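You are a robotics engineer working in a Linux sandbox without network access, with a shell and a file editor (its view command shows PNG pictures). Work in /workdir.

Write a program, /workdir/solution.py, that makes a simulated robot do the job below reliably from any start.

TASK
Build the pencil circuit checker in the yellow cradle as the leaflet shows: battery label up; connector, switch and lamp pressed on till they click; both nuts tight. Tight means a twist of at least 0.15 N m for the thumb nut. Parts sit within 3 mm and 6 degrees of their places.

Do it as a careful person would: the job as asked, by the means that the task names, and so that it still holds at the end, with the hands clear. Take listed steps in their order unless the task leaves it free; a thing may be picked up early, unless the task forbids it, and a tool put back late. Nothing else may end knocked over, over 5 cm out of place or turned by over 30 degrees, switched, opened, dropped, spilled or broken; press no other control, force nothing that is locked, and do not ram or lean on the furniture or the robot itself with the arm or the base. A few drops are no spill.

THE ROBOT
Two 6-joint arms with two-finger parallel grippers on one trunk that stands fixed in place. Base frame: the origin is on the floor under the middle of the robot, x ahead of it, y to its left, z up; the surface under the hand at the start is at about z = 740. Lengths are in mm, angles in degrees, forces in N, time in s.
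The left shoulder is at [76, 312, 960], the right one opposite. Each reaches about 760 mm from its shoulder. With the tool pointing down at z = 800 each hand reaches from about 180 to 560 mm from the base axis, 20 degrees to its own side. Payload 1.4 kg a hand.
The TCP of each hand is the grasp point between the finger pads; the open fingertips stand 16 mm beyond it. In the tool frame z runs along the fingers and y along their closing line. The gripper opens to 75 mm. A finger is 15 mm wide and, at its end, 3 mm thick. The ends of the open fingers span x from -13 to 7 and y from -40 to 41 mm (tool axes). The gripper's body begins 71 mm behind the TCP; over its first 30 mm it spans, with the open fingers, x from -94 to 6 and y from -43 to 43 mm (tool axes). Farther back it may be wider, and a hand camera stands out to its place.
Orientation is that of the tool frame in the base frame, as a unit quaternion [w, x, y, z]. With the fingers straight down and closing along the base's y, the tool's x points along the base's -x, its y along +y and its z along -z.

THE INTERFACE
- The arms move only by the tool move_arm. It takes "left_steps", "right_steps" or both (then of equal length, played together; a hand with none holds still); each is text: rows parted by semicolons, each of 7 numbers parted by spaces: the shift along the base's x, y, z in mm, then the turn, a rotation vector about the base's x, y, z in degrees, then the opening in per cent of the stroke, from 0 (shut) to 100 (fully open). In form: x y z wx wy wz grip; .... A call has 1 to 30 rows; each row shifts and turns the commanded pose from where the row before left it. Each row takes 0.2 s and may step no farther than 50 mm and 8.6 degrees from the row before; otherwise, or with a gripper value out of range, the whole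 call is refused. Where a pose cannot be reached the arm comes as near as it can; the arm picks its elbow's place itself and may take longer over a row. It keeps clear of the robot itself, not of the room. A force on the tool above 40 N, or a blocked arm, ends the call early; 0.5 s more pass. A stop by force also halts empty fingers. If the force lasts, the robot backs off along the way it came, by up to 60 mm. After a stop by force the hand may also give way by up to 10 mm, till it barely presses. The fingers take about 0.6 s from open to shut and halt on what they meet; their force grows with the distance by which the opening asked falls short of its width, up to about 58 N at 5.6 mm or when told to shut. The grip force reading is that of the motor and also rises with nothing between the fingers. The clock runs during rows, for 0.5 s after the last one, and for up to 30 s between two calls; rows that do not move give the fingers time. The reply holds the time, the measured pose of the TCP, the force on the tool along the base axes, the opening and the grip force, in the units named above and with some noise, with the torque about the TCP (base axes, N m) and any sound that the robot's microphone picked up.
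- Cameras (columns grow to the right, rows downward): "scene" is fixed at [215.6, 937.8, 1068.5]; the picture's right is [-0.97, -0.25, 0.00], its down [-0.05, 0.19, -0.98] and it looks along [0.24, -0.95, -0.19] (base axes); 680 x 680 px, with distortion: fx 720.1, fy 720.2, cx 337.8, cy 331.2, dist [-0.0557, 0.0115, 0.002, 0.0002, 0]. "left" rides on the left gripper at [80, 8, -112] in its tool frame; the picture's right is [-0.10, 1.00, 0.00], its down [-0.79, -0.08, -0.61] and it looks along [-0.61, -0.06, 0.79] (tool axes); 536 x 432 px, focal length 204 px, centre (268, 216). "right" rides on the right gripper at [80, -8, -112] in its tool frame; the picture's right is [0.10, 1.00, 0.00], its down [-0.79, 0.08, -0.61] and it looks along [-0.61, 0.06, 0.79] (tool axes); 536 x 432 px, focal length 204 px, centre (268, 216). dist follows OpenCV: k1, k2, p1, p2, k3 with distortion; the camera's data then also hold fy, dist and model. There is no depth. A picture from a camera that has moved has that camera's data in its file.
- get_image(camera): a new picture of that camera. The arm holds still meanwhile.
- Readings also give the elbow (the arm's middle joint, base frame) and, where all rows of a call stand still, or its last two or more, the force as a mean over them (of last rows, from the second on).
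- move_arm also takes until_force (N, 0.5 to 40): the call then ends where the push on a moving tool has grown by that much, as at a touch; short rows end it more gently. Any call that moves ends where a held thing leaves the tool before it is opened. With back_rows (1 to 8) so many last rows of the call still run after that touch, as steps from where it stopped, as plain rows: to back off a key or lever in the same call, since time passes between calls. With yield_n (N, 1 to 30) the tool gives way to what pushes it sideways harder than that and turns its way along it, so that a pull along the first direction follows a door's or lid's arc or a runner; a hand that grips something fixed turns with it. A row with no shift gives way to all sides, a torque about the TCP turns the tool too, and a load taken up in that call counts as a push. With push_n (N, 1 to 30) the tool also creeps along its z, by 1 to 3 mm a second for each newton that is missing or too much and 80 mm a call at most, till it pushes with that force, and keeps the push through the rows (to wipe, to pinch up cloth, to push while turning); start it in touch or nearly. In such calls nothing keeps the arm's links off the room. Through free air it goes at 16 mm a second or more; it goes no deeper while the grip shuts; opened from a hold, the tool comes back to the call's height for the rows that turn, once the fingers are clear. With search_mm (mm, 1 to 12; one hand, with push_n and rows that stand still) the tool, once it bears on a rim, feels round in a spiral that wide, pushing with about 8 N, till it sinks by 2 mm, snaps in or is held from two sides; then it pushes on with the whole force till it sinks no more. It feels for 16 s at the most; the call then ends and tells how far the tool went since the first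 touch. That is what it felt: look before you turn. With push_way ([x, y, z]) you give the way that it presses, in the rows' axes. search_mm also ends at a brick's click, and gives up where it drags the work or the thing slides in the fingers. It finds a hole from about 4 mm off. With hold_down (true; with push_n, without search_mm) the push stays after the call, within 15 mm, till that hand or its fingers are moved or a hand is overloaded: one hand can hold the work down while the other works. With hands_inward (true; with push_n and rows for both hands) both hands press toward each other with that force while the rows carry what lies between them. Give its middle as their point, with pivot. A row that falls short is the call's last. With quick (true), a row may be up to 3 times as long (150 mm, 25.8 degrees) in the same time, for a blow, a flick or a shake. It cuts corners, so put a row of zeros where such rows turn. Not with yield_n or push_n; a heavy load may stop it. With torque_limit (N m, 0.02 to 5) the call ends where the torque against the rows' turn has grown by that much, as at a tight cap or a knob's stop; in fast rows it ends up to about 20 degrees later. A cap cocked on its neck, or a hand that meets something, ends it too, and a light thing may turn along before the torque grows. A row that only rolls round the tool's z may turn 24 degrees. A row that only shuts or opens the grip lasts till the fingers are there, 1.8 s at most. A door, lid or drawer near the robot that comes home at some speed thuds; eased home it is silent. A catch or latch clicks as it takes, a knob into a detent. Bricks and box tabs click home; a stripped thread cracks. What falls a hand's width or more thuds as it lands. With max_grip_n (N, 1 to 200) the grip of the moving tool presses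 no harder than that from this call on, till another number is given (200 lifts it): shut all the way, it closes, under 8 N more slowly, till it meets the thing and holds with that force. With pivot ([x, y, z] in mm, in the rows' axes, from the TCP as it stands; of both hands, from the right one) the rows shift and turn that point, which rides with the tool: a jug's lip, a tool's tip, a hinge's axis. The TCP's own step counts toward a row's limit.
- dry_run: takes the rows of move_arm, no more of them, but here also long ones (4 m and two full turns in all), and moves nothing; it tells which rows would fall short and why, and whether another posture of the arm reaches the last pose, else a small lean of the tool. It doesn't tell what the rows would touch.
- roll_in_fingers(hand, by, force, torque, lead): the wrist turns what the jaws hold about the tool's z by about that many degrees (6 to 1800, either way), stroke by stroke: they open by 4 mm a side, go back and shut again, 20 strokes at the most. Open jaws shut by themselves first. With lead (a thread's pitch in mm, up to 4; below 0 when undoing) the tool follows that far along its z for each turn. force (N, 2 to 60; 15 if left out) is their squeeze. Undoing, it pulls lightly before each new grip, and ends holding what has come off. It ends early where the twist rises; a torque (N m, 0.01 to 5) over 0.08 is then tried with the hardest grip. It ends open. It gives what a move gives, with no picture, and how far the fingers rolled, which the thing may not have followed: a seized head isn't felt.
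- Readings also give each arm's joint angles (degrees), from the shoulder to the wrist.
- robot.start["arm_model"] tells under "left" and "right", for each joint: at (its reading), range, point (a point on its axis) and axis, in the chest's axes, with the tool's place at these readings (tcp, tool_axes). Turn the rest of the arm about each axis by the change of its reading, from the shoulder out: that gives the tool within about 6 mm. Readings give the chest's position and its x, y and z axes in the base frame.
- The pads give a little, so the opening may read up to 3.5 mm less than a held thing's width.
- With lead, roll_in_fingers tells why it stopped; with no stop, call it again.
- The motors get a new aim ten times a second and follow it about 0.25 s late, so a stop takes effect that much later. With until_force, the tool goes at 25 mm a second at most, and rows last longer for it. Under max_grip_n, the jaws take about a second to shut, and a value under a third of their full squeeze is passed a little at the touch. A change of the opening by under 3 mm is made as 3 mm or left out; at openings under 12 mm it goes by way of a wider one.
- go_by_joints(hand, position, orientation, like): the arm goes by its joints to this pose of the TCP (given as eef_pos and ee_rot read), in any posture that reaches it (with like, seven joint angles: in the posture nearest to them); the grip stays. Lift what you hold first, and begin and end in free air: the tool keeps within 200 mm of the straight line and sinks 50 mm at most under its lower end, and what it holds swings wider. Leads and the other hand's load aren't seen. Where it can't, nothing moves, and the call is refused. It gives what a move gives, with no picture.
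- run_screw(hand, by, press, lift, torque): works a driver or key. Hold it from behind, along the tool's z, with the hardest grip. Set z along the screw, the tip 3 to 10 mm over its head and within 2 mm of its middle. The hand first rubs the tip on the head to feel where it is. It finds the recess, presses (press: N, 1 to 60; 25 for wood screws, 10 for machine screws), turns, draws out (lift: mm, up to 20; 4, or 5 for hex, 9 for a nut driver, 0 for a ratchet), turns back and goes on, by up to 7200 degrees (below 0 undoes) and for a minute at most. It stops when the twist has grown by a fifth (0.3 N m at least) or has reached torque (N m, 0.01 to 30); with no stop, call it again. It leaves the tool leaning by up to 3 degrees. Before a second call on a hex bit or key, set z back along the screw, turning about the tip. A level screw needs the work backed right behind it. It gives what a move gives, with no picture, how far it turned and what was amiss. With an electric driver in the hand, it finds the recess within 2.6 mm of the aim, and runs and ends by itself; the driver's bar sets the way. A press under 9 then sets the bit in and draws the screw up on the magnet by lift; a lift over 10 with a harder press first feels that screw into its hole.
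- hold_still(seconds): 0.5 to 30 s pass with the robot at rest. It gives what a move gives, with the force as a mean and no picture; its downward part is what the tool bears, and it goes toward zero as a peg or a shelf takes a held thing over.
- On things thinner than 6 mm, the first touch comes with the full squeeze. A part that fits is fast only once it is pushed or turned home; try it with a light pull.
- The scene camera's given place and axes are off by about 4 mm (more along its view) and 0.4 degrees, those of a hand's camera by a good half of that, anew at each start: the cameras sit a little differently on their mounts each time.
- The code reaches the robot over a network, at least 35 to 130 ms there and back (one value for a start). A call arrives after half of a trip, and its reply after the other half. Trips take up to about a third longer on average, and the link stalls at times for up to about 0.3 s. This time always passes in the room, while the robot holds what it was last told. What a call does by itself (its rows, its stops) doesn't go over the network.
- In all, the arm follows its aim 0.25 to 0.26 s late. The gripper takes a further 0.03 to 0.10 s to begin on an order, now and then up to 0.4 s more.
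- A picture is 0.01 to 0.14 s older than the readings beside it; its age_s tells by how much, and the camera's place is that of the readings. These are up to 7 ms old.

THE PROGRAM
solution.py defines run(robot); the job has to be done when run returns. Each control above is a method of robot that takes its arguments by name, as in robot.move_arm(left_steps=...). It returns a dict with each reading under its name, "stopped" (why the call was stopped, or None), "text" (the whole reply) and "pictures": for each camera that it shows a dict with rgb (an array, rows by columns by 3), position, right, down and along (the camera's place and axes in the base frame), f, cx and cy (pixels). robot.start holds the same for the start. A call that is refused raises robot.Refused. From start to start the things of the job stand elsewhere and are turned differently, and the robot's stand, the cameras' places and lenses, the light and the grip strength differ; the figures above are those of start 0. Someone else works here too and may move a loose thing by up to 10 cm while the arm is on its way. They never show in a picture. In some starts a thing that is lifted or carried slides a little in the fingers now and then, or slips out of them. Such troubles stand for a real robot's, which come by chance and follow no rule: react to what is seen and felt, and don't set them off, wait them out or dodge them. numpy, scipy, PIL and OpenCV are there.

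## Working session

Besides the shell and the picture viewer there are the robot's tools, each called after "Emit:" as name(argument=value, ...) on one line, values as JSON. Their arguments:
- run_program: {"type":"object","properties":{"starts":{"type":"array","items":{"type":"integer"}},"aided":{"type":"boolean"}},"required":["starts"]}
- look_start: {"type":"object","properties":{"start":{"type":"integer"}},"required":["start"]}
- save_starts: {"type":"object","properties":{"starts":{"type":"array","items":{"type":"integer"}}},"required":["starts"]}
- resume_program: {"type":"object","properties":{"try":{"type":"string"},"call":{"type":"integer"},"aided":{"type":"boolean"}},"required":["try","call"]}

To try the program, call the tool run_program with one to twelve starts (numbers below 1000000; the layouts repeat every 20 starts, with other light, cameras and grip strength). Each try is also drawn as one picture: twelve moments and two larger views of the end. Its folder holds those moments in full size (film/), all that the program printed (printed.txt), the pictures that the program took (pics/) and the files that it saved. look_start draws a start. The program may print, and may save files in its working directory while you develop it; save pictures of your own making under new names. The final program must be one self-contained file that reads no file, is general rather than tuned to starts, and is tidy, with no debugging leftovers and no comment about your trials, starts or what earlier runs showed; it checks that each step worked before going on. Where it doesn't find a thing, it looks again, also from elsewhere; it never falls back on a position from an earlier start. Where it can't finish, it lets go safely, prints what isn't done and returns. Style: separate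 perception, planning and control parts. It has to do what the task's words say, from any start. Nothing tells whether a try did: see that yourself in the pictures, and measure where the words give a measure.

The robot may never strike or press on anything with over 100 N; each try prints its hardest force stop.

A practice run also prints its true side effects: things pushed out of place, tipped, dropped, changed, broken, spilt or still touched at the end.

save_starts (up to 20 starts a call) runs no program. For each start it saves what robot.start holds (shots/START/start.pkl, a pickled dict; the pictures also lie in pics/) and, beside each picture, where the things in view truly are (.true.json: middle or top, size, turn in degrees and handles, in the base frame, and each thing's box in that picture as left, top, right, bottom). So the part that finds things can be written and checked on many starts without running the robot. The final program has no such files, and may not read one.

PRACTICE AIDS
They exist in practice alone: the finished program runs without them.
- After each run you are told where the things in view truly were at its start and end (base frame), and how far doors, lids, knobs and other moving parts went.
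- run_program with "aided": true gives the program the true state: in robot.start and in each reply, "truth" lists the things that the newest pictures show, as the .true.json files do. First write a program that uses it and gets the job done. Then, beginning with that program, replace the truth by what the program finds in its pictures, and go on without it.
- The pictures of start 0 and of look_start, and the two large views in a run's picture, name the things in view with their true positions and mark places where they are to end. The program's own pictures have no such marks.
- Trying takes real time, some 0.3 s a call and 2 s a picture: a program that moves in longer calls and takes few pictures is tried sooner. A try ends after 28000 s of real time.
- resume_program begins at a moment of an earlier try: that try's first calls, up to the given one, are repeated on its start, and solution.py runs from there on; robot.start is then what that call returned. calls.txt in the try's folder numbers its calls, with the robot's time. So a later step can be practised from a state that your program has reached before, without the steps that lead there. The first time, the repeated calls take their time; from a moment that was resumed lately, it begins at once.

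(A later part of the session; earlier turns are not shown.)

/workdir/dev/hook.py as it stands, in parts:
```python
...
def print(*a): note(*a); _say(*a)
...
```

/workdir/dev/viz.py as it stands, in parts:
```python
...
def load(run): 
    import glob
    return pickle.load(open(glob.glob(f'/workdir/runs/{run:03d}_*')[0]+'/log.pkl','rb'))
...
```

```bash
cd /workdir && cat src/e_find.py src/e_world.py src/f_arm.py
```

```text
# ======================================================================================
# Perception: finding the parts
# ======================================================================================

# How often, in per cent, a surface of each colour (rows) is classed as each colour (columns).
# Grey surfaces are bare metal, holes and whatever else may look like anything.
CONFUSION = np.array([[92, 4, 1, 0.3, 0.3, 0.3, 1, 1],
                      [12, 66, 2, 2, 0.5, 0.5, 1, 16],
                      [4, 4, 71, 1, 0.3, 0.3, 2, 17],
                      [1, 3, 3, 86, 0.3, 0.3, 6, 1],
                      [4, 3, 0.5, 0.3, 91, 0.3, 0.3, 0.5],
                      [3, 4, 1, 1, 0.3, 82, 8, 0.5],
                      [7, 6, 4, 0.5, 0.3, 2, 75, 5],
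                      [12.5] * 8])
LIKELIHOOD = np.log(np.float32(CONFUSION))
CONTRAST = (CONFUSION[:, None] / 100 * (LIKELIHOOD[:, None] - LIKELIHOOD)).sum(2)

SLIDING = np.diag([3.0, 3, 0, 0, 0, 12])[:, [0, 1, 5]]
TUMBLING = np.diag([3.0, 3, 3, 12, 12, 12])


def pixel_grid(view, thing, most):
    """At most about so many pixels, as columns and rows, over where a thing would show."""
    outline = view.project(apply(thing.frame, thing.kind.corners))
    low, high = np.clip([outline.min(0), outline.max(0) + 1], 0, view.rgb.shape[1::-1]).astype(int)
    stride = int(np.sqrt(np.prod(high - low) / most)) + 1
    return np.arange(low[0], high[0], stride), np.arange(low[1], high[1], stride), stride


def weigh(thing, views, bodies):
    """How much likelier the views are with the thing among the bodies, and how much if it were there."""
    gain = due = 0.0
    for view in views:
        columns, rows, stride = pixel_grid(view, thing, 120 * thing.kind.radius)
        if len(columns) and len(rows):
            colours, depths = paint(view, [thing.body], columns, rows)
            others, behind = paint(view, bodies, columns, rows)
            shown = (depths < behind + 1) & ~view.covered[np.ix_(rows, columns)]
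            seen = view.colours[np.ix_(rows, columns)]
            gain += stride ** 2 * (LIKELIHOOD[colours, seen] - LIKELIHOOD[others, seen])[shown].sum()
            due += stride ** 2 * CONTRAST[colours, others][shown].sum()
    return gain, due


def patches(view, mask, level, size):
    """The patches of a mask that may be a thing of that radius, as points at that level."""
    count, labels = cv2.connectedComponents(cv2.dilate(np.uint8(mask), np.ones((5, 5))))
    pixels = np.argwhere(mask)[:, ::-1]
    for label in range(1, count):
        points = view.on_plane(pixels[labels[mask] == label], level)
        middle = points.mean(0)
        area = len(points) * ((middle - view.eye) @ view.camera[:3, 2] / view.focal) ** 2
        if len(points) > 12 and 2 * size < area < 120 * size and np.all(np.abs(middle[:2]) < MAT_HALF + 110):
            yield points


def pencil_poses(points, level):
    """Poses of a pencil along the straightest run of the points, flush with either end of it."""
    angles = np.radians(np.arange(180))
    offsets = points[:, :2] @ [np.cos(angles), np.sin(angles)]
    on_line = max((np.abs(offsets - offset) < 4.5 for offset in offsets[::len(points) // 12]),
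                  key=lambda near: near.sum(0).max())
    points = points[on_line[:, on_line.sum(0).argmax()]]
    middle = points.mean(0)
    way = np.linalg.svd(points - middle, full_matrices=False)[2][0]
    first, last = np.quantile((points - middle) @ way, (0.005, 0.995))
    if last - first < 45:
        return []
    return [PENCIL.resting(middle + along * way, rot((0, 0, np.degrees(np.arctan2(way[1], way[0])) + flip)), level)
            for along in (first + 83, last - 83) for flip in (0, 180)]


def lying_poses(kind, view, points, level):
    """The poses in which a thing at rest would show its telltale colour at the points."""
    if kind is PENCIL:
        return pencil_poses(points, level)
    pixel = view.project(points).mean(0, keepdims=True)
    floors = {support_level(points.mean(0) * scale) + level for scale in (0.92, 1.12)}
    frames = [kind.resting((0, 0), turn, floor) for turn in kind.lies for floor in floors]
    marks = [apply(frame, kind.mark) for frame in frames]
    return [shifted(frame, view.on_plane(pixel, mark[2])[0] - mark) for frame, mark in zip(frames, marks)]


def guess_things(view, kinds, bodies, levels):
    """For each patch of colour that the bodies leave unexplained, a rating and what it might be."""
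    height, width = view.colours.shape
    expected, behind = paint(view, bodies, np.arange(width), np.arange(height))
    gains = (LIKELIHOOD[:, view.colours] - LIKELIHOOD[expected, view.colours]) * ~view.covered
    gains = np.ascontiguousarray(np.pad(gains, ((0, 0), (0, 40), (0, 40))))

    def slide(thing):
        columns, rows, stride = pixel_grid(view, thing, 50 * thing.kind.radius)
        colours, depths = paint(view, [thing.body], columns, rows)
        row, column = np.nonzero(depths < behind[np.ix_(rows, columns)] + 15)
        cells = np.ravel_multi_index((colours[row, column], rows[row], columns[column]), gains.shape)
        shift = np.zeros(2, int)
        for steps in (range(-9, 10, 3), range(-2, 3)):
            shifts = shift + np.array(list(itertools.product(steps, steps)))
            gain = gains.take(cells[:, None] + shifts @ (1, gains.shape[2]), mode="wrap").sum(0)
            shift = shifts[gain.argmax()]
        place = view.on_plane(view.project(thing.place)[None] + shift, thing.place[2])[0]
        return gain.max() * stride ** 2, Thing(thing.kind, pose(place, thing.frame[:3, :3]))

    guesses = []
    for kind in kinds:
        known = cv2.dilate(np.uint8((expected == kind.telltale) | (expected == GREY)), np.ones((3, 3))) > 0
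        mask = np.uint8((view.colours == kind.telltale) & ~known & ~view.covered)
        mask = cv2.morphologyEx(mask, cv2.MORPH_OPEN, np.ones((3, 3))) > 0
        for level in sorted({*levels, PENCIL_REST_LEVEL} if kind is PENCIL else levels):
            for points in patches(view, mask, level + (4 if kind is PENCIL else 8), kind.radius):
                tried = [slide(Thing(kind, frame)) for frame in lying_poses(kind, view, points, level)]
                tried.sort(key=lambda guess: -guess[0])
                if tried and tried[0][0] > 60:
                    guesses.append((tried[0][0], [thing for gain, thing in tried[:10] if gain > 0.85 * tried[0][0]]))
    return guesses


def best_views(thing, views, most):
    """The nearest of the views in which the gripper leaves most of the thing to be seen."""
    def worth(view):
        pixels = view.project(apply(thing.frame, thing.kind.solids[0].points[::5]))
        column, row = pixels[view.inside(pixels)].astype(int).T
        return (np.sum(~view.covered[row, column]) / len(pixels)) ** 2 / norm(thing.place - view.eye)

    return sorted(filter(worth, views), key=worth)[-most:]


def refine(thing, views, bodies, freedom=SLIDING, **options):
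    """The thing fitted to the edges in the views, and the share of its edges that they bear out."""
    sights = [(view, view.screens + bodies) for view in views]
    frame, support = fit_edges(sights, thing.kind.solids, thing.frame, freedom, **options)
    return Thing(thing.kind, frame), support


def find_things(views, kinds, bodies, levels=(0.0,)):
    """The things of these kinds that the views show beside the bodies, with their merit, best first."""
    guesses = [guess for view in views for guess in guess_things(view, kinds, bodies, levels)]
    guesses = [things for _, things in sorted(guesses, key=lambda guess: -guess[0])]
    found = []
    while guesses:
        leader = guesses[0][0]
        known, sights = bodies + [thing.body for _, thing in found], best_views(leader, views, 3)
        gain, due = weigh(leader, sights, known)
        if gain < 0.2 * due + 30:
            del guesses[0]
            continue
        rivals = [thing for things in guesses for thing in things
                  if thing.kind.telltale == leader.kind.telltale and norm(things[0].place - leader.place) < 24]
        guesses = [things for things in guesses if things[0] not in rivals]
        rivals.sort(key=lambda thing: -weigh(thing, sights, known)[0])
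        fits = [refine(thing, sights[-2:], known) for thing in rivals[:5]]
        fits = [(thing, support, *weigh(thing, sights, known)) for thing, support in fits]
        thing, support, gain, due = max(fits, key=lambda fit: fit[2] * (1 + fit[1]))
        astray = np.clip((np.abs(thing.place[:2]) - MAT_HALF).max() / 150, 0, 0.3)
        if gain > 0.5 * (due + 100):
            found.append((min(gain / (due + 100), 1.0) + support - astray, thing))
    return sorted(found, key=lambda entry: -entry[0])


class Bench:
    """What is known to be where."""

    def __init__(self):
        self.base = pose()
        self.cradle = Thing(CRADLE, pose())
        self.loose, self.fitted, self.rests = [], [], []
        self.last_seen = {}

    def things(self, without=None):
        return [thing.body for thing in self.loose + self.fitted + self.rests if thing is not without]

    def scenery(self, without=None):
        """What a camera may see."""
        return [self.cradle.body, (JIG + BOARD, pose()), (TABLE + TORSO, self.base)] + self.things(without)

    def obstacles(self, without=None):
        """What stands above the mat."""
        return [self.cradle.body, (JIG + KEEP_OUT, pose()), (TORSO, self.base)] + self.things(without)

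    def missing(self):
        """The kinds of which a part has not been found."""
        known = [thing.kind for thing in self.loose + self.fitted]
        return [kind for kind, count in KIT.items() if known.count(kind) < count]

    def forget(self, thing):
        self.loose.remove(thing)
        self.last_seen[thing.kind] = thing.place

    def forget_vanished(self, views):
        for thing in list(self.loose):
            gain, due = weigh(thing, views, self.scenery(thing))
            if due > 250 and gain < 0.2 * due:
                self.forget(thing)

    def discover(self, views, least_merit, levels=(0.0,)):
        """Adds the missing parts that the views show."""
        for merit, thing in find_things(views, self.missing(), self.scenery(), levels):
            note('   found', thing.kind.name, '%.2f' % merit, thing.place, thing.frame[2, :3], '%.0f' % yaw_of(thing.frame))  #D
            if merit > least_merit and thing.kind in self.missing():
                self.loose.append(thing)

    def discover_rests(self, views):
        found = find_things(views, [PENCIL_REST, PLUG_REST], self.scenery())
        self.rests += [thing for _, thing in found if support_level(thing.place) == 0]

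# ======================================================================================
# Planning: the arm's kinematics, calibrated as it goes
# ======================================================================================


class Kinematics:
    """The arm as its motors tell it, in the base frame."""

    def __init__(self, start, side):
        model = {key: np.array(value, float) for key, value in start["arm_model"][side].items()}
        moving = np.linalg.norm(model["axis"], axis=1) > 0.5
        self.limits = model["range"][moving]
        self.points, self.axes = model["point"][moving] + start["chest position"], unit(model["axis"][moving])
        self.home = pose(model["tcp"] + start["chest position"], model["tool_axes"].T)
        self.home, self.points, self.axes = self.chain(-model["at"][moving])
        self.axes, self.home[:3, :3] = self.axes.round(), self.home[:3, :3].round()
        self.points[:, 1] = self.points[0, 1]
        self.points[4:] = self.points[5, 0], self.points[0, 1], self.points[4, 2]
        self.wrist = apply(inv(self.home), self.points[5])
        upper, fore = np.diff(self.points[1:4], axis=0)
        self.stretched = np.degrees(np.arctan2(upper[0], upper[2]) - np.arctan2(fore[0], fore[2]))

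    def chain(self, angles):
        """The tool's pose, with a point on each joint's axis and the axes."""
        frame, points, axes = np.eye(4), [], []
        for point, axis, angle in zip(self.points, self.axes, angles):
            points.append(apply(frame, point))
            axes.append(frame[:3, :3] @ axis)
            turn = rot(axis * angle)
            frame = frame @ pose(point - turn @ point, turn)
        return frame @ self.home, np.array(points), np.array(axes)

    def solve(self, tool):
        """The joint angles for one tool pose or an array of them."""
        wrist = tool[..., :3, :3] @ self.wrist + tool[..., :3, 3] - self.points[0]
        heading = np.arctan2(wrist[..., 1], wrist[..., 0])
        x, y, up = np.moveaxis(tool[..., :3, :3] @ self.home[:3, :3].T, (-2, -1), (0, 1))
        ahead, across = np.cos(heading) * x + np.sin(heading) * y, np.cos(heading) * y - np.sin(heading) * x
        sense = self.axes[4, 0]
        pitch, roll = np.arctan2(sense * ahead[1], sense * up[1]), np.arctan2(sense * across[0], -sense * across[2])
        foot, upper, fore, short = (complex(link[2], link[0]) for link in np.diff(self.points[:5], axis=0))
        span = wrist[..., 2] + 1j * np.hypot(wrist[..., 0], wrist[..., 1]) - foot - short * np.exp(1j * pitch)
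        bend = np.arccos(np.clip((abs(span) ** 2 - abs(upper) ** 2 - abs(fore) ** 2) / (2 * abs(upper * fore)), -1, 1))
        elbow = bend + np.radians(self.stretched)
        shoulder = np.angle(span / (upper + fore * np.exp(1j * elbow)))
        return wrap(np.degrees(np.stack([heading * self.axes[0, 2], shoulder, elbow, pitch - shoulder - elbow,
                                         np.arccos(np.clip(across[1], -1, 1)), roll], axis=-1)))

    def spare(self, angles):
        """The degrees left before a joint's limit or the arm's full stretch."""
        to_limits = np.minimum(angles - self.limits[:, 0], self.limits[:, 1] - angles).min(-1)
        return np.minimum(to_limits, (angles[..., 2] - self.stretched - 20) / 2)


class Calibration:
    """A Kalman filter for how the tool's true pose on the mat follows from the joint readings."""

    BASE, TOOL, OFFSET, SAG, PLAY = (slice(6 * i, 6 * i + 6) for i in range(5))
    SPREAD = np.r_[40, 40, 6, 1, 1, 1.5, 1, 1, 1, 0.5, 0.5, 0.5, [2.5] * 6, [0.8] * 6, [0.18] * 6]

    def __init__(self, kinematics, base):
        self.kinematics, self.origin = kinematics, base
        self.state, self.variance = np.zeros(30), np.diag(self.SPREAD ** 2)

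    @property
    def base(self):
        return self.origin @ pose(*np.split(self.state[self.BASE], 2))

    @property
    def tip(self):
        return pose(*np.split(self.state[self.TOOL], 2))

    def _load(self, angles):
        """The moment of the arm's weight about each joint, on a scale of about one."""
        _, points, axes = self.kinematics.chain(angles)
        masses = np.triu(np.tile([0, 0, 1.0, 0.6, 0, 1.0], (6, 1)), 1)
        levers = masses @ points - masses.sum(1)[:, None] * points
        return (levers[:, 0] * axes[:, 1] - levers[:, 1] * axes[:, 0]) / 500

    def _errors(self, angles):
        return self.state[self.OFFSET] + self.state[self.PLAY] + self.state[self.SAG] * self._load(angles)

    def true_pose(self, angles):
        return self.base @ self.kinematics.chain(angles + self._errors(angles))[0] @ self.tip

    def solve(self, tool):
        """The joint readings at which the tool truly has that pose."""
        angles = self.kinematics.solve(inv(self.base) @ tool @ inv(self.tip))
        return angles - self._errors(angles - self._errors(angles))

    def spare(self, tools):
        angles = self.kinematics.solve(inv(self.base) @ tools @ inv(self.tip))
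        return np.minimum(self.kinematics.spare(angles), self.kinematics.spare(angles - self.state[self.OFFSET]))

    def stir(self, travel):
        """Forgets the play of the joints as far as they have turned."""
        keep = np.ones(30)
        keep[self.PLAY] = np.exp(-0.05 - np.abs(travel) / 2)
        self.state *= keep
        self.variance = self.variance * np.outer(keep, keep) + np.diag((1 - keep ** 2) * self.SPREAD ** 2)

    def learn(self, angles, seen):
        base, tool = self.base, self.true_pose(angles)
        _, points, axes = self.kinematics.chain(angles + self._errors(angles))

        def turning(about, through):
            return np.c_[np.radians(np.cross(about, tool[:3, 3] - through)), about].T

        def freed(frame):
            return np.c_[np.r_[frame[:3, :3], np.zeros((3, 3))], turning(frame[:3, :3].T, frame[:3, 3])]

        joints = turning(axes @ base[:3, :3].T, apply(base, points))
        slopes = np.c_[freed(base), freed(tool), joints, joints * self._load(angles), joints]
        noise = np.diag(np.repeat([0.15, 0.08], 3) ** 2)
        gain = self.variance @ slopes.T @ np.linalg.inv(slopes @ self.variance @ slopes.T + noise)
        self.state += gain @ step_between(tool, seen)
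        kept = np.eye(30) - gain @ slopes
        self.variance = kept @ self.variance @ kept.T + gain @ noise @ gain.T
```

```bash
cd /workdir && cat src/g_plan.py dev/hook.py tr.sh build.sh
```

```text
# ======================================================================================
# Planning: which hand takes a part, how, and where to
# ======================================================================================

Grip = collections.namedtuple("Grip", "tool width cost")    # tool: the tool's pose in the part's frame
Transfer = collections.namedtuple("Transfer", "hand grip opening source destination final")

RELEASE_GAP = 5.0
REGRIP_COST = 25.0
PENCIL_ROOM = [box((55, 122), (-34, 34), (0, 30), WOOD, spacing=3)]


@functools.cache
def grips_for(kind):
    grips = []
    for axis, sign, handle in itertools.product(kind.jaws, (1, -1), kind.handles):
        if axis == 0 and handle:
            continue
        jaw, extent = np.eye(3)[axis], kind.corners[:, axis]
        middle = jaw * (extent.min() + extent.max()) / 2 + (handle, 0, 0)
        for angle, depth in itertools.product(np.arange(0, 360, 7.5), (3, 1.5, 0, -2)):
            along = rot(jaw * angle) @ np.roll(jaw, 1)
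            turn = np.c_[np.cross(sign * jaw, along), sign * jaw, along]
            grips.append(Grip(pose(middle + (depth - FINGER_TIP) * along, turn), np.ptp(extent),
                              0.45 * (3 - depth) ** 2 + 0.1 * abs(handle)))
    return grips


def bounds_of(bodies):
    pieces = [(solid, frame) for solids, frame in bodies for solid in solids]
    corners = [apply(frame, solid.corners) for solid, frame in pieces]
    return pieces, np.array([points.min(0) for points in corners]), np.array([points.max(0) for points in corners])


class Obstacles:
    def __init__(self, bodies):
        self.pieces, self.lows, self.highs = bounds_of(bodies)

    def clearance(self, bodies, enough):
        """The least distance of the bodies from the obstacles, up to what is enough."""
        pieces, lows, highs = bounds_of(bodies)
        gaps = np.maximum(lows[:, None] - self.highs, self.lows - highs[:, None]).max(2)
        for i, j in np.argwhere(gaps < enough):
            if gaps[i, j] < enough and enough > 0:
                (solid, frame), (other, other_frame) = pieces[i], self.pieces[j]
                between = inv(other_frame) @ frame
                gap = min(other.distance(apply(between, solid.points)).min(),
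                          solid.distance(apply(inv(between), other.points)).min())
                enough = min(enough, max(gap, gaps[i, j]))
        return enough

    def gripper_clearance(self, tool, opening):
        """The room that the fingertips have; the rest of the gripper counts as 4 mm larger."""
        *fingers, palm = gripper_bodies(tool, opening)
        room = self.clearance([(solids[2:], frame) for solids, frame in fingers] + [palm, (CAMERA_BODY, tool)], 9) - 4
        return self.clearance([(solids[:2], frame) for solids, frame in fingers], room)

    def crowding(self, frames, grip, gap):
        """A cost for how close a grip comes to the obstacles at these poses, and when opened at the first."""
        room = self.gripper_clearance(frames[0] @ grip.tool, grip.width + gap)
        for frame in frames:
            if room > 0.2:
                room = min(room, self.gripper_clearance(frame @ grip.tool, grip.width))
        return 16 / (room + 1) - 16 / 6 if room > 0.2 else np.inf


class Planner:
    def __init__(self, hands, bench):
        self.hands, self.bench = hands, bench

    def awkwardness(self, tools, floors):
        """For each hand, how awkward it is to have the tool at these poses; inf where it cannot be."""
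        costs = np.full((len(self.hands), *tools.shape[:-2]), np.inf, np.float32)
        free = tools[..., 2, 2] < -0.55
        margins = 1.2 + 0.06 * np.linalg.norm(GRIPPER_CORNERS[:, ::2] - (0, FINGER_TIP), axis=1) - 0.36
        lowest = (tools[free][:, 2, :3] @ GRIPPER_CORNERS.T - margins).min(1) + tools[free][:, 2, 3]
        free[free] = lowest > np.broadcast_to(floors, free.shape)[free]
        tools = tools[free]
        lifted = pose((0, 0, 45)) @ tools
        lean = np.degrees(np.arccos(np.minimum(-tools[:, 2, 2], 1)))
        for hand, cost in zip(self.hands, costs):
            spare = np.minimum(hand.spare(tools), hand.spare(lifted))
            away = np.linalg.norm(tools[:, :2, 3] - hand.shoulder[:2], axis=1)
            cost[free] = np.where(spare > 3, 40 / np.maximum(spare, 1) + lean / 10 + (lean / 18) ** 2 + away / 150, np.inf)
        return costs

    def holds(self, kind, frames):
        """The awkwardness of each hand's each grip on a part at each of these poses: [pose, hand, grip]."""
        tools = np.array([grip.tool for grip in grips_for(kind)])
        return np.array([self.awkwardness(frame @ tools, support_level(frame[:3, 3])) for frame in frames])

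    def misgiving(self, hand, tool, place):
        """A cost for a pose from which the robot's body hides the place, or which has failed before."""
        sightline = np.linspace(*apply(inv(self.bench.base), [(tool @ hand.mount)[:3, 3], place]), 12)
        blind = any(solid.distance(sightline).min() < 12 for solid in TORSO)
        return 20 * blind + 8 * sum(norm(step_between(tool, failed)) < 20 for failed in hand.failures)

    def choose(self, thing, ways, costs, final):
        """The best transfer that touches nothing, given the costs of the ways of putting the thing down."""
        grips, sources = grips_for(thing.kind), [thing.frame @ twin for twin in thing.kind.twins]
        picks = self.holds(thing.kind, sources) + [grip.cost for grip in grips]
        beside_board = [(BOARD, pose())] if support_level(thing.place) < 0 else []
        obstacles = Obstacles(self.bench.obstacles(thing) + beside_board)

        @functools.cache
        def taking(source, grip):
            return min((obstacles.crowding([sources[source]], grips[grip], gap) + (13 - gap) / 2, gap)
                       for gap in (13, 9, 5))

        @functools.cache
        def putting(way, grip):
            return obstacles.crowding(ways[way], grips[grip], RELEASE_GAP - 2)

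        options = [(picks[source, side, grip] + costs[way, side, grip], source, way, side, grip)
                   for source, side, grip in np.argwhere(np.isfinite(picks + costs.min(0)))
                   for way in np.argsort(costs[:, side, grip])[:12]]
        best, least = None, np.inf
        for cost, source, way, side, index in sorted(options):
            if cost >= least - 0.2:
                break
            hand, grip, ends = self.hands[side], grips[index], (sources[source], ways[way][0])
            extra, gap = taking(source, index)
            if cost + extra < least:
                cost += putting(way, index) + sum(self.misgiving(hand, end @ grip.tool, end[:3, 3]) for end in ends)
            if cost + extra < least - 0.2:
                best, least = Transfer(hand, grip, grip.width + gap, *ends, final), cost + extra
        note('  plan', thing.kind.name, final, '%.1f' % least, best and (best.hand.side, 'open %.0f/%.0f' % (best.opening, best.grip.width), best.grip.tool[:3, 3], 'pick z,x', (best.source @ best.grip.tool)[:3, 2], (best.source @ best.grip.tool)[:3, 0], 'put', best.destination[:3, 3], best.destination[2, :3], (best.destination @ best.grip.tool)[:3, 2], (best.destination @ best.grip.tool)[:3, 0]))  #D
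        return best

    def goal_costs(self, step):
        """The awkwardness of each grip at its worst over the step's movement."""
        return np.array([self.holds(step.kind, way).max(0) for way in step.ways()])

    def straight_in(self, thing, step):
        return self.choose(thing, step.ways(), self.goal_costs(step), True)

    def free_places(self, thing):
        """A few open places on the mat, near the thing if that may be."""
        places = np.array(list(itertools.product(range(-110, 111, 20), range(-290, 291, 20))), float)
        _, lows, highs = bounds_of(self.bench.obstacles(thing) + [(PENCIL_ROOM, self.bench.cradle.frame)])
        outside = np.maximum(lows[:, :2] - places[:, None], places[:, None] - highs[:, :2]).clip(0)
        room = np.linalg.norm(outside, axis=2).min(1) - min(thing.kind.radius, 40)
        reach = np.min([np.linalg.norm(places - hand.shoulder[:2], axis=1) for hand in self.hands], axis=0)
        merit = np.minimum(room, 45) - 0.04 * np.linalg.norm(places - thing.place[:2], axis=1) - 0.1 * abs(reach - 380)
        for _ in range(3):
            place = places[merit.argmax()]
            merit[np.linalg.norm(places - place, axis=1) < 70] = -np.inf
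            yield place

    def stations(self, thing):
        """Poses in which the thing could be laid down, each with the poses from which it would settle there."""
        kind, stations = thing.kind, []
        leans = [rot(angle * way) for way in np.eye(3) for angle in (-22.5, -15, 15, 22.5)]
        is_plug = kind in (SWITCH, LAMP)
        for place, turn in itertools.product(self.free_places(thing), kind.lies):
            if not (is_plug and turn[2, 2] > 0.9):
                turns = [turn] + [turn @ lean for lean in leans if not is_plug and (turn @ lean)[2] @ turn[2] < 0.99]
                stations.append([kind.resting(place, leaning, 0.0) for leaning in turns])
        for rest in self.bench.rests:
            if is_plug and rest.kind is PLUG_REST:
                slot = raised(rest.frame, PLUG_REST_LEVEL)
                frames = [slot @ pose(turn=lean) @ pose((0, 0, 12)) for lean in [np.eye(3)] + leans[:8]]
                stations.append([raised(frame, PLUG_REST_LEVEL - apply(frame, kind.solids[0].corners)[:, 2].min())
                                 for frame in frames])
        others = Obstacles([body for body in self.bench.obstacles(thing) if body[0] is not PLUG_REST.solids])
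        return [frames for frames in stations if others.clearance([(kind.solids[:1], frames[0])], 5) >= 5]

    def by_way_of_mat(self, thing, step):
        """A transfer to where the thing can be taken anew, in as few stages as may be."""
        kind, stations = thing.kind, self.stations(thing)
        picks = np.array([self.holds(kind, [frames[0] @ twin for twin in kind.twins]).min(0) for frames in stations])
        picks += [grip.cost for grip in grips_for(kind)]
        destinations = [frame for frames in stations for frame in frames]
        station = np.repeat(np.arange(len(stations)), [len(frames) for frames in stations])
        leans = np.array([kind.angle_between(frame, frames[0]) for frames in stations for frame in frames])
        puts = self.holds(kind, destinations) + np.float32(leans[:, None, None] / 3)
        onward, goals, obstacles = self.goal_costs(step), step.ways(), Obstacles(self.bench.obstacles(thing))
        for way, side, index in np.argwhere(np.isfinite(onward)):
            goal, grip = goals[way][0], grips_for(kind)[index]
            onward[way, side, index] += (obstacles.crowding(goals[way], grip, RELEASE_GAP - 2)
                                         + self.misgiving(self.hands[side], goal @ grip.tool, goal[:3, 3]))
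        onward = onward.min(0)
        for _ in range(3):
            costs = puts + (picks + onward).min((1, 2))[station, None, None] + REGRIP_COST
            onward = np.minimum(onward, costs.min(0))
        return self.choose(thing, [[frame] for frame in destinations], costs, False)

    def vantage(self, place, distance, swing=0, hands=None):
        """A hand and a pose from which it sees a place beside its fingers, or None."""
        obstacles, options = Obstacles(self.bench.obstacles()), []
        for hand, turn, pitch in itertools.product(hands or self.hands, range(-90, 91, 15), range(-20, 41, 10)):
            outward = place - hand.shoulder
            tool = pointing_down((0, 0, 0), np.degrees(np.arctan2(outward[1], outward[0])) / 2 + turn, pitch)
            tool = shifted(tool, place - apply(tool, hand.mount[:3, 3] + distance * np.array([-0.3, 0, 0.954])))
            if hand.spare(tool) > 4 and tool[2, 3] > 60:
                options.append((abs(turn - swing) + abs(pitch - 10) + norm(outward[:2]) / 4, hand, tool))
        for _, hand, tool in sorted(options, key=lambda option: option[0]):
            bodies = gripper_bodies(tool, FULL_OPENING) + [(CAMERA_BODY, tool)]
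            if obstacles.clearance(bodies, 15) >= 15 and not self.misgiving(hand, tool, place):
                return hand, tool
        return None

    def strokes(self, nut):
        """The hand, the grip and the headings, from first to last, for the longest easy stroke on a nut."""
        obstacles = Obstacles(self.bench.obstacles(nut))
        yaws, options = np.arange(200, -201, -5), []
        for pitch in range(0, 46, 5):
            grip = pointing_down((0, 0, 0), 0, pitch) @ pose((0, 0, 3 - pitch / 20 - FINGER_TIP))
            tools = np.array([pose(nut.place, (0, 0, yaw)) @ grip for yaw in yaws])
            clear = np.array([obstacles.gripper_clearance(tool, 32) > 1.5 for tool in tools])
            for hand in self.hands:
                good = np.r_[False, clear & (hand.spare(tools) > 4) & (hand.spare(pose((0, 0, 25)) @ tools) > 2), False]
                for first, last in np.flatnonzero(np.diff(good)).reshape(-1, 2):
                    excess = max(0, last - first - 19) // 2 if pitch else 0
                    options.append((last - first - 2 * excess - pitch / 8, hand, grip, yaws[first + excess:last - excess]))
        return max(options, key=lambda option: option[0])[1:] if options else None



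# ---------------- dev hooks
import pickle as _pk, time as _time, traceback as _tb
np.set_printoptions(suppress=True,linewidth=200,precision=2)
_say=print; _trace=open('trace.txt','w')
def note(*a): _say(*a,file=_trace,flush=True)
def print(*a): note(*a); _say(*a)
LOG=[]; _STD=('eef_pos','ee_rot','ft_force','ft_torque','gripper_width','grip_force','joint angles','elbow','mean force')
class _Robot:
    def __init__(s,r): s.r=r; s.start=r.start; s.Refused=r.Refused; s.n=0; s.t0=_time.time(); s.truth=r.start.get('truth')
    def __getattr__(s,name):
        def call(**kw):
            rep=getattr(s.r,name)(**kw); s.n+=1
            if 'truth' in rep: s.truth=rep['truth']
            if name!='get_image':
                side='left' if 'left_steps' in kw or kw.get('hand')=='left' else 'right'
                rows=np.array([[float(x) for x in r.split()] for r in kw[side+'_steps'].split(';')]) if name=='move_arm' else np.zeros((1,7))
                extra={k:v for k,v in rep.items() if not k.endswith(_STD) and k not in ('text','t','pictures','truth','chest position','chest axes') and 'joints allow' not in k and v is not None}
                note('  #%d t=%.0f/%.0f'%(s.n,rep['t'],_time.time()-s.t0),side[0],name if name!='move_arm' else len(rows),rows[:,:6].sum(0).round(1),'g%.0f'%(rows[-1,6]*.75),{k:v for k,v in kw.items() if 'steps' not in k} or '','F',rep.get(side+'_mean force',rep[side+'_ft_force']),'T',rep[side+'_ft_torque'],'w',rep[side+'_gripper_width'],rep[side+'_grip_force'],extra or '')
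                LOG.append(dict(kind='move',n=s.n,side=side,kw=kw,reply={k:v for k,v in rep.items() if k!='pictures'}))
            return rep
        return call
_look=Hand.look
def _logged_look(self):
    before=self.tool; v=_look(self)
    LOG.append(dict(kind='view',n=self.robot.n,side=self.side,camera=v.camera,registered=v.registered,tool=self.tool,opening=self.opening,truth=self.robot.truth,angles=self.angles,held=self.held and (self.held.kind.name,self.held.frame)))
    e=step_between(before,self.tool)
    note('  #%d look'%self.robot.n,self.tool[:3,3].round(1),'off',e.round(1),'' if v.registered else 'NOT REGISTERED')
    return v
Hand.look=_logged_look
_run=run
def run(robot):
    try: _run(_Robot(robot))
    finally: _pk.dump(LOG,open('log.pkl','wb'))
#!/bin/sh
# tr.sh run start from to : part of a trace
sed -n "/$3/,/$4/p" /workdir/runs/$(printf %03d $1)_start$2/trace.txt | sed 's/array//g; s/  */ /g; s/\[ /[/g; s/ \]/]/g; s/-0\.\([] ]\)/0\1/g; s/\([0-9]\)\.\([] ,]\)/\1\2/g; s/, / /g; s/\([-[ ]\)0\./\1./g' | cut -c1-${5:-220}
#!/bin/sh
# build.sh [extra files]: src + extras + dev hooks
cd /workdir; cat src/*.py "$@" dev/hook.py > solution.py; python3 -m py_compile solution.py
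```

```bash
cd /workdir && cat > /tmp/a.py <<'E'
import pickle,numpy as np
np.set_printoptions(precision=2,suppress=True,linewidth=160)
for r in ('015_start19','015_start0'):
    D=pickle.load(open(f'runs/{r}/strat.pkl','rb'))
    print(r)
    for k,v in D.items():
        v=np.array(v)
        for s in range(4):
            print(f' {k:9s}',s,'mean',v[:,s,:3].mean(0),'sd',v[:,s,:3].std(0),'rmsxy %.2f'%np.sqrt((v[:,s,:2]**2).sum(1).mean()),'rot rms %.2f'%np.sqrt((v[:,s,3:]**2).sum(1).mean()))
E
python3 /tmp/a.py
```

```text
015_start19
 approach  0 mean [ 0.31 -0.1  -0.13] sd [0.61 0.71 0.67] rmsxy 1.00 rot rms 0.43
 approach  1 mean [ 0.28 -0.03 -0.15] sd [0.37 0.41 0.45] rmsxy 0.62 rot rms 0.31
 approach  2 mean [-0.05  0.3  -0.26] sd [0.33 0.4  0.35] rmsxy 0.61 rot rms 0.26
 approach  3 mean [-0.29  0.39 -0.26] sd [0.29 0.4  0.52] rmsxy 0.69 rot rms 0.24
 dither    0 mean [-0.07 -0.14 -0.27] sd [0.57 0.75 0.84] rmsxy 0.96 rot rms 0.34
 dither    1 mean [0.04 0.14 0.54] sd [0.37 0.34 0.42] rmsxy 0.52 rot rms 0.24
 dither    2 mean [-0.1   0.03 -0.19] sd [0.41 0.34 0.56] rmsxy 0.54 rot rms 0.22
 dither    3 mean [-0.02  0.09 -0.02] sd [0.35 0.35 0.48] rmsxy 0.50 rot rms 0.23
 bob       0 mean [-0.18 -0.1  -0.7 ] sd [0.29 0.39 0.5 ] rmsxy 0.52 rot rms 0.25
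 bob       1 mean [-0.31 -0.18 -0.16] sd [0.57 0.54 0.46] rmsxy 0.86 rot rms 0.24
 bob       2 mean [0.04 0.06 0.14] sd [0.68 0.45 0.49] rmsxy 0.82 rot rms 0.26
 bob       3 mean [0.16 0.12 0.26] sd [0.48 0.55 0.37] rmsxy 0.76 rot rms 0.26
015_start0
 approach  0 mean [ 0.41  1.41 -0.19] sd [1.36 0.85 2.16] rmsxy 2.17 rot rms 0.53
 approach  1 mean [-0.55  0.25 -0.58] sd [0.87 0.72 1.5 ] rmsxy 1.28 rot rms 0.42
 approach  2 mean [ 0.34 -0.66  0.34] sd [0.88 0.47 1.71] rmsxy 1.25 rot rms 0.38
 approach  3 mean [-0.19 -0.4  -1.2 ] sd [0.55 0.5  0.9 ] rmsxy 0.86 rot rms 0.28
 dither    0 mean [-0.49  0.41 -2.08] sd [1.02 0.87 1.75] rmsxy 1.48 rot rms 0.35
 dither    1 mean [-0.    0.18 -0.04] sd [0.61 0.31 0.91] rmsxy 0.71 rot rms 0.23
 dither    2 mean [-0.07  0.21 -0.09] sd [0.59 0.44 1.  ] rmsxy 0.77 rot rms 0.23
 dither    3 mean [-0.15  0.22 -0.76] sd [0.49 0.46 0.64] rmsxy 0.73 rot rms 0.25
 bob       0 mean [-0.56  0.07 -0.74] sd [0.72 0.63 1.46] rmsxy 1.11 rot rms 0.30
 bob       1 mean [-0.    0.05  0.89] sd [0.3  0.72 1.27] rmsxy 0.78 rot rms 0.23
 bob       2 mean [0.39 0.07 0.03] sd [0.36 0.57 0.75] rmsxy 0.78 rot rms 0.24
 bob       3 mean [-0.1   0.35 -0.93] sd [0.27 0.48 0.56] rmsxy 0.66 rot rms 0.26
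```

```bash
cd /workdir && cat src/c_view.py src/d_mat.py
```

```text
# ======================================================================================
# Perception: pictures and model fitting
# ======================================================================================


class View:
    """A picture with the pose of its camera (x right, y down, z along the view)."""

    def __init__(self, picture, camera=None):
        self.rgb = np.asarray(picture["rgb"], np.float32)
        self.focal = picture["f"]
        self.centre = np.array([picture["cx"], picture["cy"]]) - 0.5
        axes = np.c_[picture["right"], picture["down"], picture["along"]]
        self.told = pose(picture["position"], Rotation.from_matrix(axes).as_matrix())
        self.camera = self.told if camera is None else camera
        self.registered = False
        self.screens = []

    @property
    def eye(self):
        return self.camera[:3, 3]

    def colours(self):
        return classify(self.rgb)

    def covered(self):
        """The pixels that the gripper hides."""
        mask = np.zeros(self.rgb.shape[:2], np.uint8)
        for solids, frame in self.screens:
            for solid in solids:
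                cv2.fillConvexPoly(mask, cv2.convexHull(np.int32(self.project(apply(frame, solid.corners)))), 1)
        return cv2.dilate(mask, np.ones((7, 7))) > 0

    def project(self, points):
        local = (points - self.eye) @ self.camera[:3, :3]
        return self.centre + self.focal * local[..., :2] / np.maximum(local[..., 2:], 1.0)

    def local_rays(self, pixels):
        return np.c_[(pixels - self.centre) / self.focal, np.ones(len(pixels))]

    def rays(self, pixels):
        return self.local_rays(pixels) @ self.camera[:3, :3].T

    def on_plane(self, pixels, height):
        rays = self.rays(pixels)
        return self.eye + rays * ((height - self.eye[2]) / np.minimum(rays[:, 2:], -1e-3))

    def inside(self, pixels, margin=3):
        size = np.array(self.rgb.shape[1::-1])
        return np.all((pixels >= margin) & (pixels < size - 1 - margin), axis=-1)


def solids_over(view, bodies, pixels):
    """Of bodies given as (solids, pose), the solids that may show at the pixels, with their bounds."""
    first, last = pixels.min(0, initial=10 ** 6), pixels.max(0, initial=-10 ** 6)
    for solids, frame in bodies:
        outlines = view.project(apply(frame, np.vstack([solid.corners for solid in solids])))
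        starts = np.cumsum([0] + [len(solid.corners) for solid in solids[:-1]])
        lows, highs = np.minimum.reduceat(outlines, starts), np.maximum.reduceat(outlines, starts)
        for index in np.flatnonzero(np.all((lows <= last) & (highs >= first), axis=1)):
            yield solids[index], frame, lows[index], highs[index]


def hidden(view, points, bodies, slack=0.4):
    """Which points lie behind one of the bodies."""
    result = np.zeros(len(points), bool)
    rays = points - view.eye
    limit = 1 - slack / np.linalg.norm(rays, axis=1)
    for solid, frame, _, _ in solids_over(view, bodies, view.project(points)):
        result |= solid.entry(apply(inv(frame), view.eye), np.float32(rays @ frame[:3, :3])) < limit
    return result


def paint(view, bodies, columns, rows):
    """The colours and depths that the bodies would show on a grid of pixels."""
    colours = np.full((len(rows), len(columns)), GREY)
    depths = np.full(colours.shape, np.inf, np.float32)
    pixels = np.dstack(np.meshgrid(columns, rows)).reshape(-1, 2)
    rays = np.float32(view.rays(pixels)).reshape(*colours.shape, 3)
    for solid, frame, low, high in solids_over(view, bodies, pixels):
        window = slice(*np.searchsorted(rows, (low[1], high[1]))), slice(*np.searchsorted(columns, (low[0], high[0])))
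        entry = solid.entry(apply(inv(frame), view.eye), rays[window].reshape(-1, 3) @ np.float32(frame[:3, :3]))
        entry = entry.reshape(depths[window].shape)
        colours[window][entry < depths[window]] = solid.colour
        depths[window] = np.minimum(depths[window], entry)
    return colours, depths


def visible_edges(view, solids, frame, screens, creases=True):
    """Points (model frame) on the edges that show, and their normals in the picture."""
    eye = apply(inv(frame), view.eye)
    seen = [solid.edges_seen(eye, creases) for solid in solids]
    points = np.vstack([solid.points[s] for solid, s in zip(solids, seen)])
    ways = np.vstack([solid.ways[s] for solid, s in zip(solids, seen)])
    keep = view.inside(view.project(apply(frame, points)))
    points, ways = points[keep], ways[keep]
    world = apply(frame, points)
    across = unit(np.cross(ways @ frame[:3, :3].T, world - view.eye))
    keep = ~hidden(view, world, [(solids, frame)])
    for side in (-1.2, 1.2):
        keep &= ~hidden(view, world + side * across, screens, slack=4.0)
    points, ways, world = points[keep], ways[keep], world[keep]
    along = unit(view.project(apply(frame, points + ways)) - view.project(world))
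    return points, np.c_[-along[:, 1], along[:, 0]]


def nearest_edges(view, pixels, normals, reach):
    """Offset along each normal to the likeliest colour step, and the strength of that step."""
    offsets = np.arange(-reach - 1, reach + 1.01, 0.5)
    profile = 0
    for slide in (-1, 0, 1):
        where = (pixels + slide * normals[:, ::-1] * (1, -1))[:, None] + offsets[:, None] * normals[:, None]
        profile = profile + cv2.remap(view.rgb, where.astype(np.float32), None, cv2.INTER_CUBIC,
                                      borderMode=cv2.BORDER_REPLICATE) / 3
    step = np.linalg.norm(profile[:, 2:] - profile[:, :-2], axis=2)
    before, here, after = step[:, :-2], step[:, 1:-1], step[:, 2:]
    offsets = offsets[2:-2]
    merit = np.sqrt(here) * ((here >= before) & (here > after)) * np.exp(-0.7 * (offsets / reach) ** 2)
    best = np.arange(len(pixels)), merit.argmax(1)
    curve = np.minimum(before[best] - 2 * here[best] + after[best], -1e-6)
    fine = np.clip(0.25 * (before[best] - after[best]) / curve, -0.25, 0.25)
    return offsets[best[1]] + fine, here[best] * (merit[best] > 0)


def edge_misses(view, points, normals, reach):
    """For model edge points: pixels moved per mm, pixels to the edge seen, and how far to trust that."""
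    pixels = view.project(points)
    misses, strength = nearest_edges(view, pixels, normals, reach)
    slopes = ((view.project(points[:, None] + 0.1 * np.eye(3)) - pixels[:, None]) * normals[:, None]).sum(2) / 0.1
    return slopes, misses, strength ** 2 / (strength ** 2 + 10 ** 2) / (1 + (misses / (0.4 * reach)) ** 2) ** 2


def fit_edges(sights, solids, frame, freedom, reaches=(4, 3, 2, 1.5, 1.5), expected=None):
    """Refines a pose on the edges in (view, screens) sights.

    freedom holds, as columns, the steps by which the pose may plausibly differ from the expected
    one.  Returns the pose and the share of its edges that the pictures bear out.
    """
    expected = frame if expected is None else expected
    support = 0.0
    for reach in reaches:
        normal = np.eye(freedom.shape[1])
        pull = np.linalg.pinv(freedom) @ step_between(frame, expected)
        trust = []
        for view, screens in sights:
            points, normals = visible_edges(view, solids, frame, screens)
            if len(points):
                arms = points @ frame[:3, :3].T
                slopes, misses, weights = edge_misses(view, arms + frame[:3, 3], normals, reach)
                slopes = np.c_[slopes, np.radians(np.cross(arms, slopes))] @ freedom
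                normal += slopes.T @ (slopes * weights[:, None])
                pull += slopes.T @ (weights * misses)
                trust.extend(weights)
        frame = moved(frame, freedom @ np.linalg.solve(normal, pull))
        support = np.sum(trust) / (len(trust) + 5)
    return frame, support


def classify(rgb):
    """The colour class of each pixel."""
    smooth = cv2.GaussianBlur(rgb, (0, 0), 0.7)
    hue, saturation, value = cv2.split(cv2.cvtColor(smooth, cv2.COLOR_RGB2HSV))
    vivid = saturation * value > 14
    glint = (hue > 44) & (hue < 70) & (saturation > 0.3) & (value > 170)
    rules = [(BLUE, vivid & (hue > 195) & (hue < 260) & (saturation > 0.33)),
             (GREEN, vivid & (hue > 130) & (hue < 195) & (saturation > 0.22) & (value > 45)),
             (RED, vivid & ((hue < 16) | (hue > 335)) & (saturation > 0.36)),
             (YELLOW, vivid & (hue < 130) & (saturation > 0.58) | glint),
             (WOOD, vivid & (hue < 100) & (saturation > 0.25)),
             (BLACK, value < 70),
             (GREY, value < 118)]
    return np.select([rule for _, rule in rules], [colour for colour, _ in rules], WHITE).astype(np.uint8)


# ======================================================================================
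# Perception: where the camera is over the mat, and where the fingers are before it
# ======================================================================================


class GridLines:
    """The pixels of a picture that lie on the lines printed on the mat."""

    def __init__(self, view):
        self.view = view
        green = cv2.morphologyEx(np.uint8(view.colours == GREEN), cv2.MORPH_CLOSE, np.ones((3, 3)))
        self.mat = cv2.erode(green, np.ones((7, 7)), borderType=cv2.BORDER_CONSTANT, borderValue=0) > 0
        self.shade = np.log(view.rgb @ np.float32([0.4, 0.45, 0.15]) + 8)
        smooth = cv2.GaussianBlur(self.shade, (0, 0), 0.8)
        gy, gx = np.gradient(smooth)
        xx, yy, xy = (cv2.Sobel(smooth, -1, *order) / 4 for order in ((2, 0), (0, 2), (1, 1)))
        spread = np.hypot((xx - yy) / 2, xy)
        bend = (xx + yy) / 2 - spread
        angle = 0.5 * np.arctan2(-2 * xy, yy - xx)
        crest = -(gx * np.cos(angle) + gy * np.sin(angle)) / np.minimum(bend, -1e-6)
        on_line = self.mat & (np.abs(crest) < 0.6) & (bend < -0.02) & (spread > -0.3 * bend)
        across = np.c_[np.cos(angle[on_line]), np.sin(angle[on_line])]
        self.rays = view.local_rays(np.argwhere(on_line)[:, ::-1] + crest[on_line, None] * across)
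        self.planes = np.cross(self.rays, np.c_[-across[:, 1], across[:, 0], np.zeros(len(across))])

    def locate(self, guess, leeway):
        """The camera pose that puts the lines on the grid, and the share of them that agree."""
        planes, rays = self.planes @ guess[:3, :3].T, self.rays @ guess[:3, :3].T
        axis = (np.abs(planes[:, 1]) > np.abs(planes[:, 0])).astype(int)
        ground = rays[:, :2] / np.maximum(-rays[:, 2:], 0.05)
        out = np.linalg.norm(ground, axis=1)
        apart = np.linalg.norm(ground - np.median(ground[out <= np.quantile(out, 0.6)], 0), axis=1)
        seed = np.argsort(apart)[:2500:3]
        camera = self._search(guess, leeway, self.rays[seed], axis[seed])
        return self._refine(camera, axis, apart / apart[seed].max())

    @staticmethod
    def _search(guess, leeway, rays, axis):
        """Tries tilts, headings and heights for the one at which the lines are most periodic."""
        heights = guess[2, 3] * (1 + 0.02 * np.arange(-3 - 3 * leeway, 4 + 3 * leeway))
        yaws = np.radians(np.arange(-3 - 3 * leeway, 4 + 3 * leeway))
        ways = np.c_[np.cos(yaws), -np.sin(yaws)], np.c_[np.sin(yaws), np.cos(yaws)]
        best, camera = -1.0, None
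        for tilt in itertools.product(2.5 * np.arange(-leeway, leeway + 1), repeat=2):
            turn = rot((*tilt, 0)) @ guess[:3, :3]
            turned_rays = rays @ turn.T
            ground = turned_rays[:, :2] / -turned_rays[:, 2:] * (2 * np.pi / GRID_PITCH)
            phases = [np.float32(heights[:, None, None] * (ways[k] @ ground[axis == k].T)) for k in (0, 1)]
            waves = np.dstack([np.cos(phase).sum(-1) + 1j * np.sin(phase).sum(-1) for phase in phases])
            score = np.abs(waves).sum(-1)
            i, j = np.unravel_index(score.argmax(), score.shape)
            if score[i, j] > best:
                place = -np.angle(waves[i, j]) * GRID_PITCH / (2 * np.pi)
                place = guess[:2, 3] + wrap(place - guess[:2, 3], GRID_PITCH)
                best, camera = score[i, j], pose((*place, heights[i]), rot((0, 0, np.degrees(yaws[j]))) @ turn)
        return camera

    def _refine(self, camera, axis, apart):
        """Least squares over a region that grows from the middle outward."""
        each = np.arange(len(axis)), axis
        for radius, scale in ((1, 3), (1, 1.5), (1.4, 1.5), (2, 1), (3, 0.8), (5, 0.6), (9, 0.5), (9, 0.4), (9, 0.4)):
            rays = self.rays @ camera[:3, :3].T
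            depth = camera[2, 3] / np.maximum(-rays[:, 2], 1e-3)
            gradient = np.eye(3)[axis]
            gradient[:, 2] = rays[each] * depth / camera[2, 3]
            pixel = np.abs(depth) * np.linalg.norm((gradient @ camera[:3, :3])[:, :2], axis=1) / self.view.focal
            miss = wrap(camera[axis, 3] + rays[each] * depth, GRID_PITCH) / pixel
            slopes = np.c_[gradient, np.radians(np.cross(rays * depth[:, None], gradient))] / pixel[:, None]
            weight = (apart <= radius) * (pixel < 2.5) / (1 + (miss / scale) ** 2) ** 2
            normal = slopes.T @ (slopes * weight[:, None]) + 1e-3 * np.eye(6)
            camera = moved(camera, -np.linalg.solve(normal, slopes.T @ (weight * miss)))
        return camera, (weight > 0.3).sum() / max((weight > 0).sum(), 1)

    def count_off(self, camera, guess):
        """Shifts the camera by whole squares so that the heavy lines fall where they are printed."""
        share = np.float32(self.mat)
        mean = cv2.GaussianBlur(self.shade * share, (0, 0), 4) / np.maximum(cv2.GaussianBlur(share, (0, 0), 4), 1e-3)
        contrast = (self.shade - mean)[self.mat]
        rays = self.view.local_rays(np.argwhere(self.mat)[:, ::-1]) @ camera[:3, :3].T
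        depth = camera[2, 3] / np.maximum(-rays[:, 2], 1e-3)
        camera = camera.copy()
        for axis in (0, 1):
            lines = (camera[axis, 3] + rays[:, axis] * depth - HEAVY_LINE_AT[axis]) / GRID_PITCH
            on_line = (depth < 350) & (np.abs(wrap(lines, 1.0)) < 0.08)
            number = np.round(lines[on_line]).astype(int) % 5
            brightness = np.bincount(number, contrast[on_line], 5) / (np.bincount(number, minlength=5) + 20)
            place = camera[axis, 3] - GRID_PITCH * brightness.argmax()
            camera[axis, 3] = guess[axis, 3] + wrap(place - guess[axis, 3], 5 * GRID_PITCH)
        return camera


def register(view):
    """Replaces the view's guessed camera pose by the one that the mat shows, if it can."""
    lines = GridLines(view)
    if len(lines.rays) < 500:
        return
    for leeway in (0, 1, 3):
        camera, agreement = lines.locate(view.camera, leeway)
        if agreement > 0.5:
            view.camera, view.registered = lines.count_off(camera, view.camera), True
            return


def sight_cradle(view, level):
    """The middle of the largest yellow patch on the mat and its size in pixels."""
    yellow = cv2.morphologyEx(np.uint8(view.colours == YELLOW), cv2.MORPH_CLOSE, np.ones((3, 3)))
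    count, labels, stats, _ = cv2.connectedComponentsWithStats(yellow)
    for label in 1 + np.argsort(-stats[1:, cv2.CC_STAT_AREA])[:8]:
        patch = labels == label
        around = cv2.dilate(np.uint8(patch), np.ones((15, 15))) > patch
        places = view.on_plane(np.argwhere(patch)[:, ::-1], level + CRADLE_MIDDLE[2])
        if np.mean(view.colours[around] == GREEN) > 0.2 and 15 < norm(places.std(0)) < 90:
            return np.median(places, 0), patch.sum()
    return None, 0


def nominal_mount(side):
    """The pose of a hand's camera in its tool frame, as drawn."""
    sign = 1 if side == "left" else -1
    return pose((79.5, 7.8 * sign, -112.3), rot((0, 0, 90 + 5.58 * sign)) @ rot((-37.72, 0, 0)))


def measure_mount(shots, mount):
    """Corrects the camera's place on the hand by the fingers' outline in (picture, opening) shots."""
    outlines = []
    for picture, opening in shots:
        view = View(picture, mount)
        for solids, frame in gripper_bodies(pose(), opening)[:2]:
            points, normals = visible_edges(view, solids[:4], frame, [], creases=False)
            trusted = (points[:, 0] > 0) | (points[:, 2] > -29)
            outlines.append((view, apply(frame, points[trusted]), normals[trusted]))
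    across = np.arange(-7, 7.1, 0.7)
    shifts = np.array(list(itertools.product(across, across, range(-6, 7, 3)))) @ mount[:3, :3].T
    score = np.zeros(len(shifts))
    for view, points, normals in outlines:
        shade = cv2.GaussianBlur(np.log(view.rgb.mean(2) + 20), (0, 0), 1)
        slope = np.dstack([cv2.Sobel(shade, -1, 1, 0), cv2.Sobel(shade, -1, 0, 1)])
        pixels = np.round(view.project(points + shifts[:, None])).astype(int)
        score += np.sqrt(np.abs((slope[pixels[..., 1], pixels[..., 0]] * normals).sum(-1))).sum(1)
    shift = shifts[score.argmax()]
    for reach in (3, 2, 1.5, 1.5):
        normal, pull = 0.1 * np.eye(3), np.zeros(3)
        for view, points, normals in outlines:
            slopes, misses, weights = edge_misses(view, points + shift, normals, reach)
            normal += slopes.T @ (slopes * weights[:, None])
            pull += slopes.T @ (weights * misses)
        shift = shift + np.linalg.solve(normal, pull)
    return shifted(mount, -shift)
```

```bash
cd /workdir; cat dev/exp_crack.py; ls dev
```

```text
_tighten=Job.tighten
def _t(self,step):
    global TIGHT
    TIGHT=1.3 if 'near' in step.name else 0.25
    return _tighten(self,step)
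Job.tighten=_t
base.py
colours.pkl
exp_crack.py
exp_dry.py
exp_nudge.py
exp_prof.py
exp_stiff.py
exp_strat.py
exp_survey.py
f1.py
f2.py
f3.py
f4.py
f5.py
fitdims.py
hook.py
kin.py
lib.py
loc0.py
plot.py
posed.pkl
reach.py
s1.py
t1.py
t2.py
t3.py
t4.py
t5.py
t6.py
t7.py
t8.py
t9.py
tri.py
u1.py
u2.py
u3.py
u4.py
u5.py
u6.py
viz.py
```

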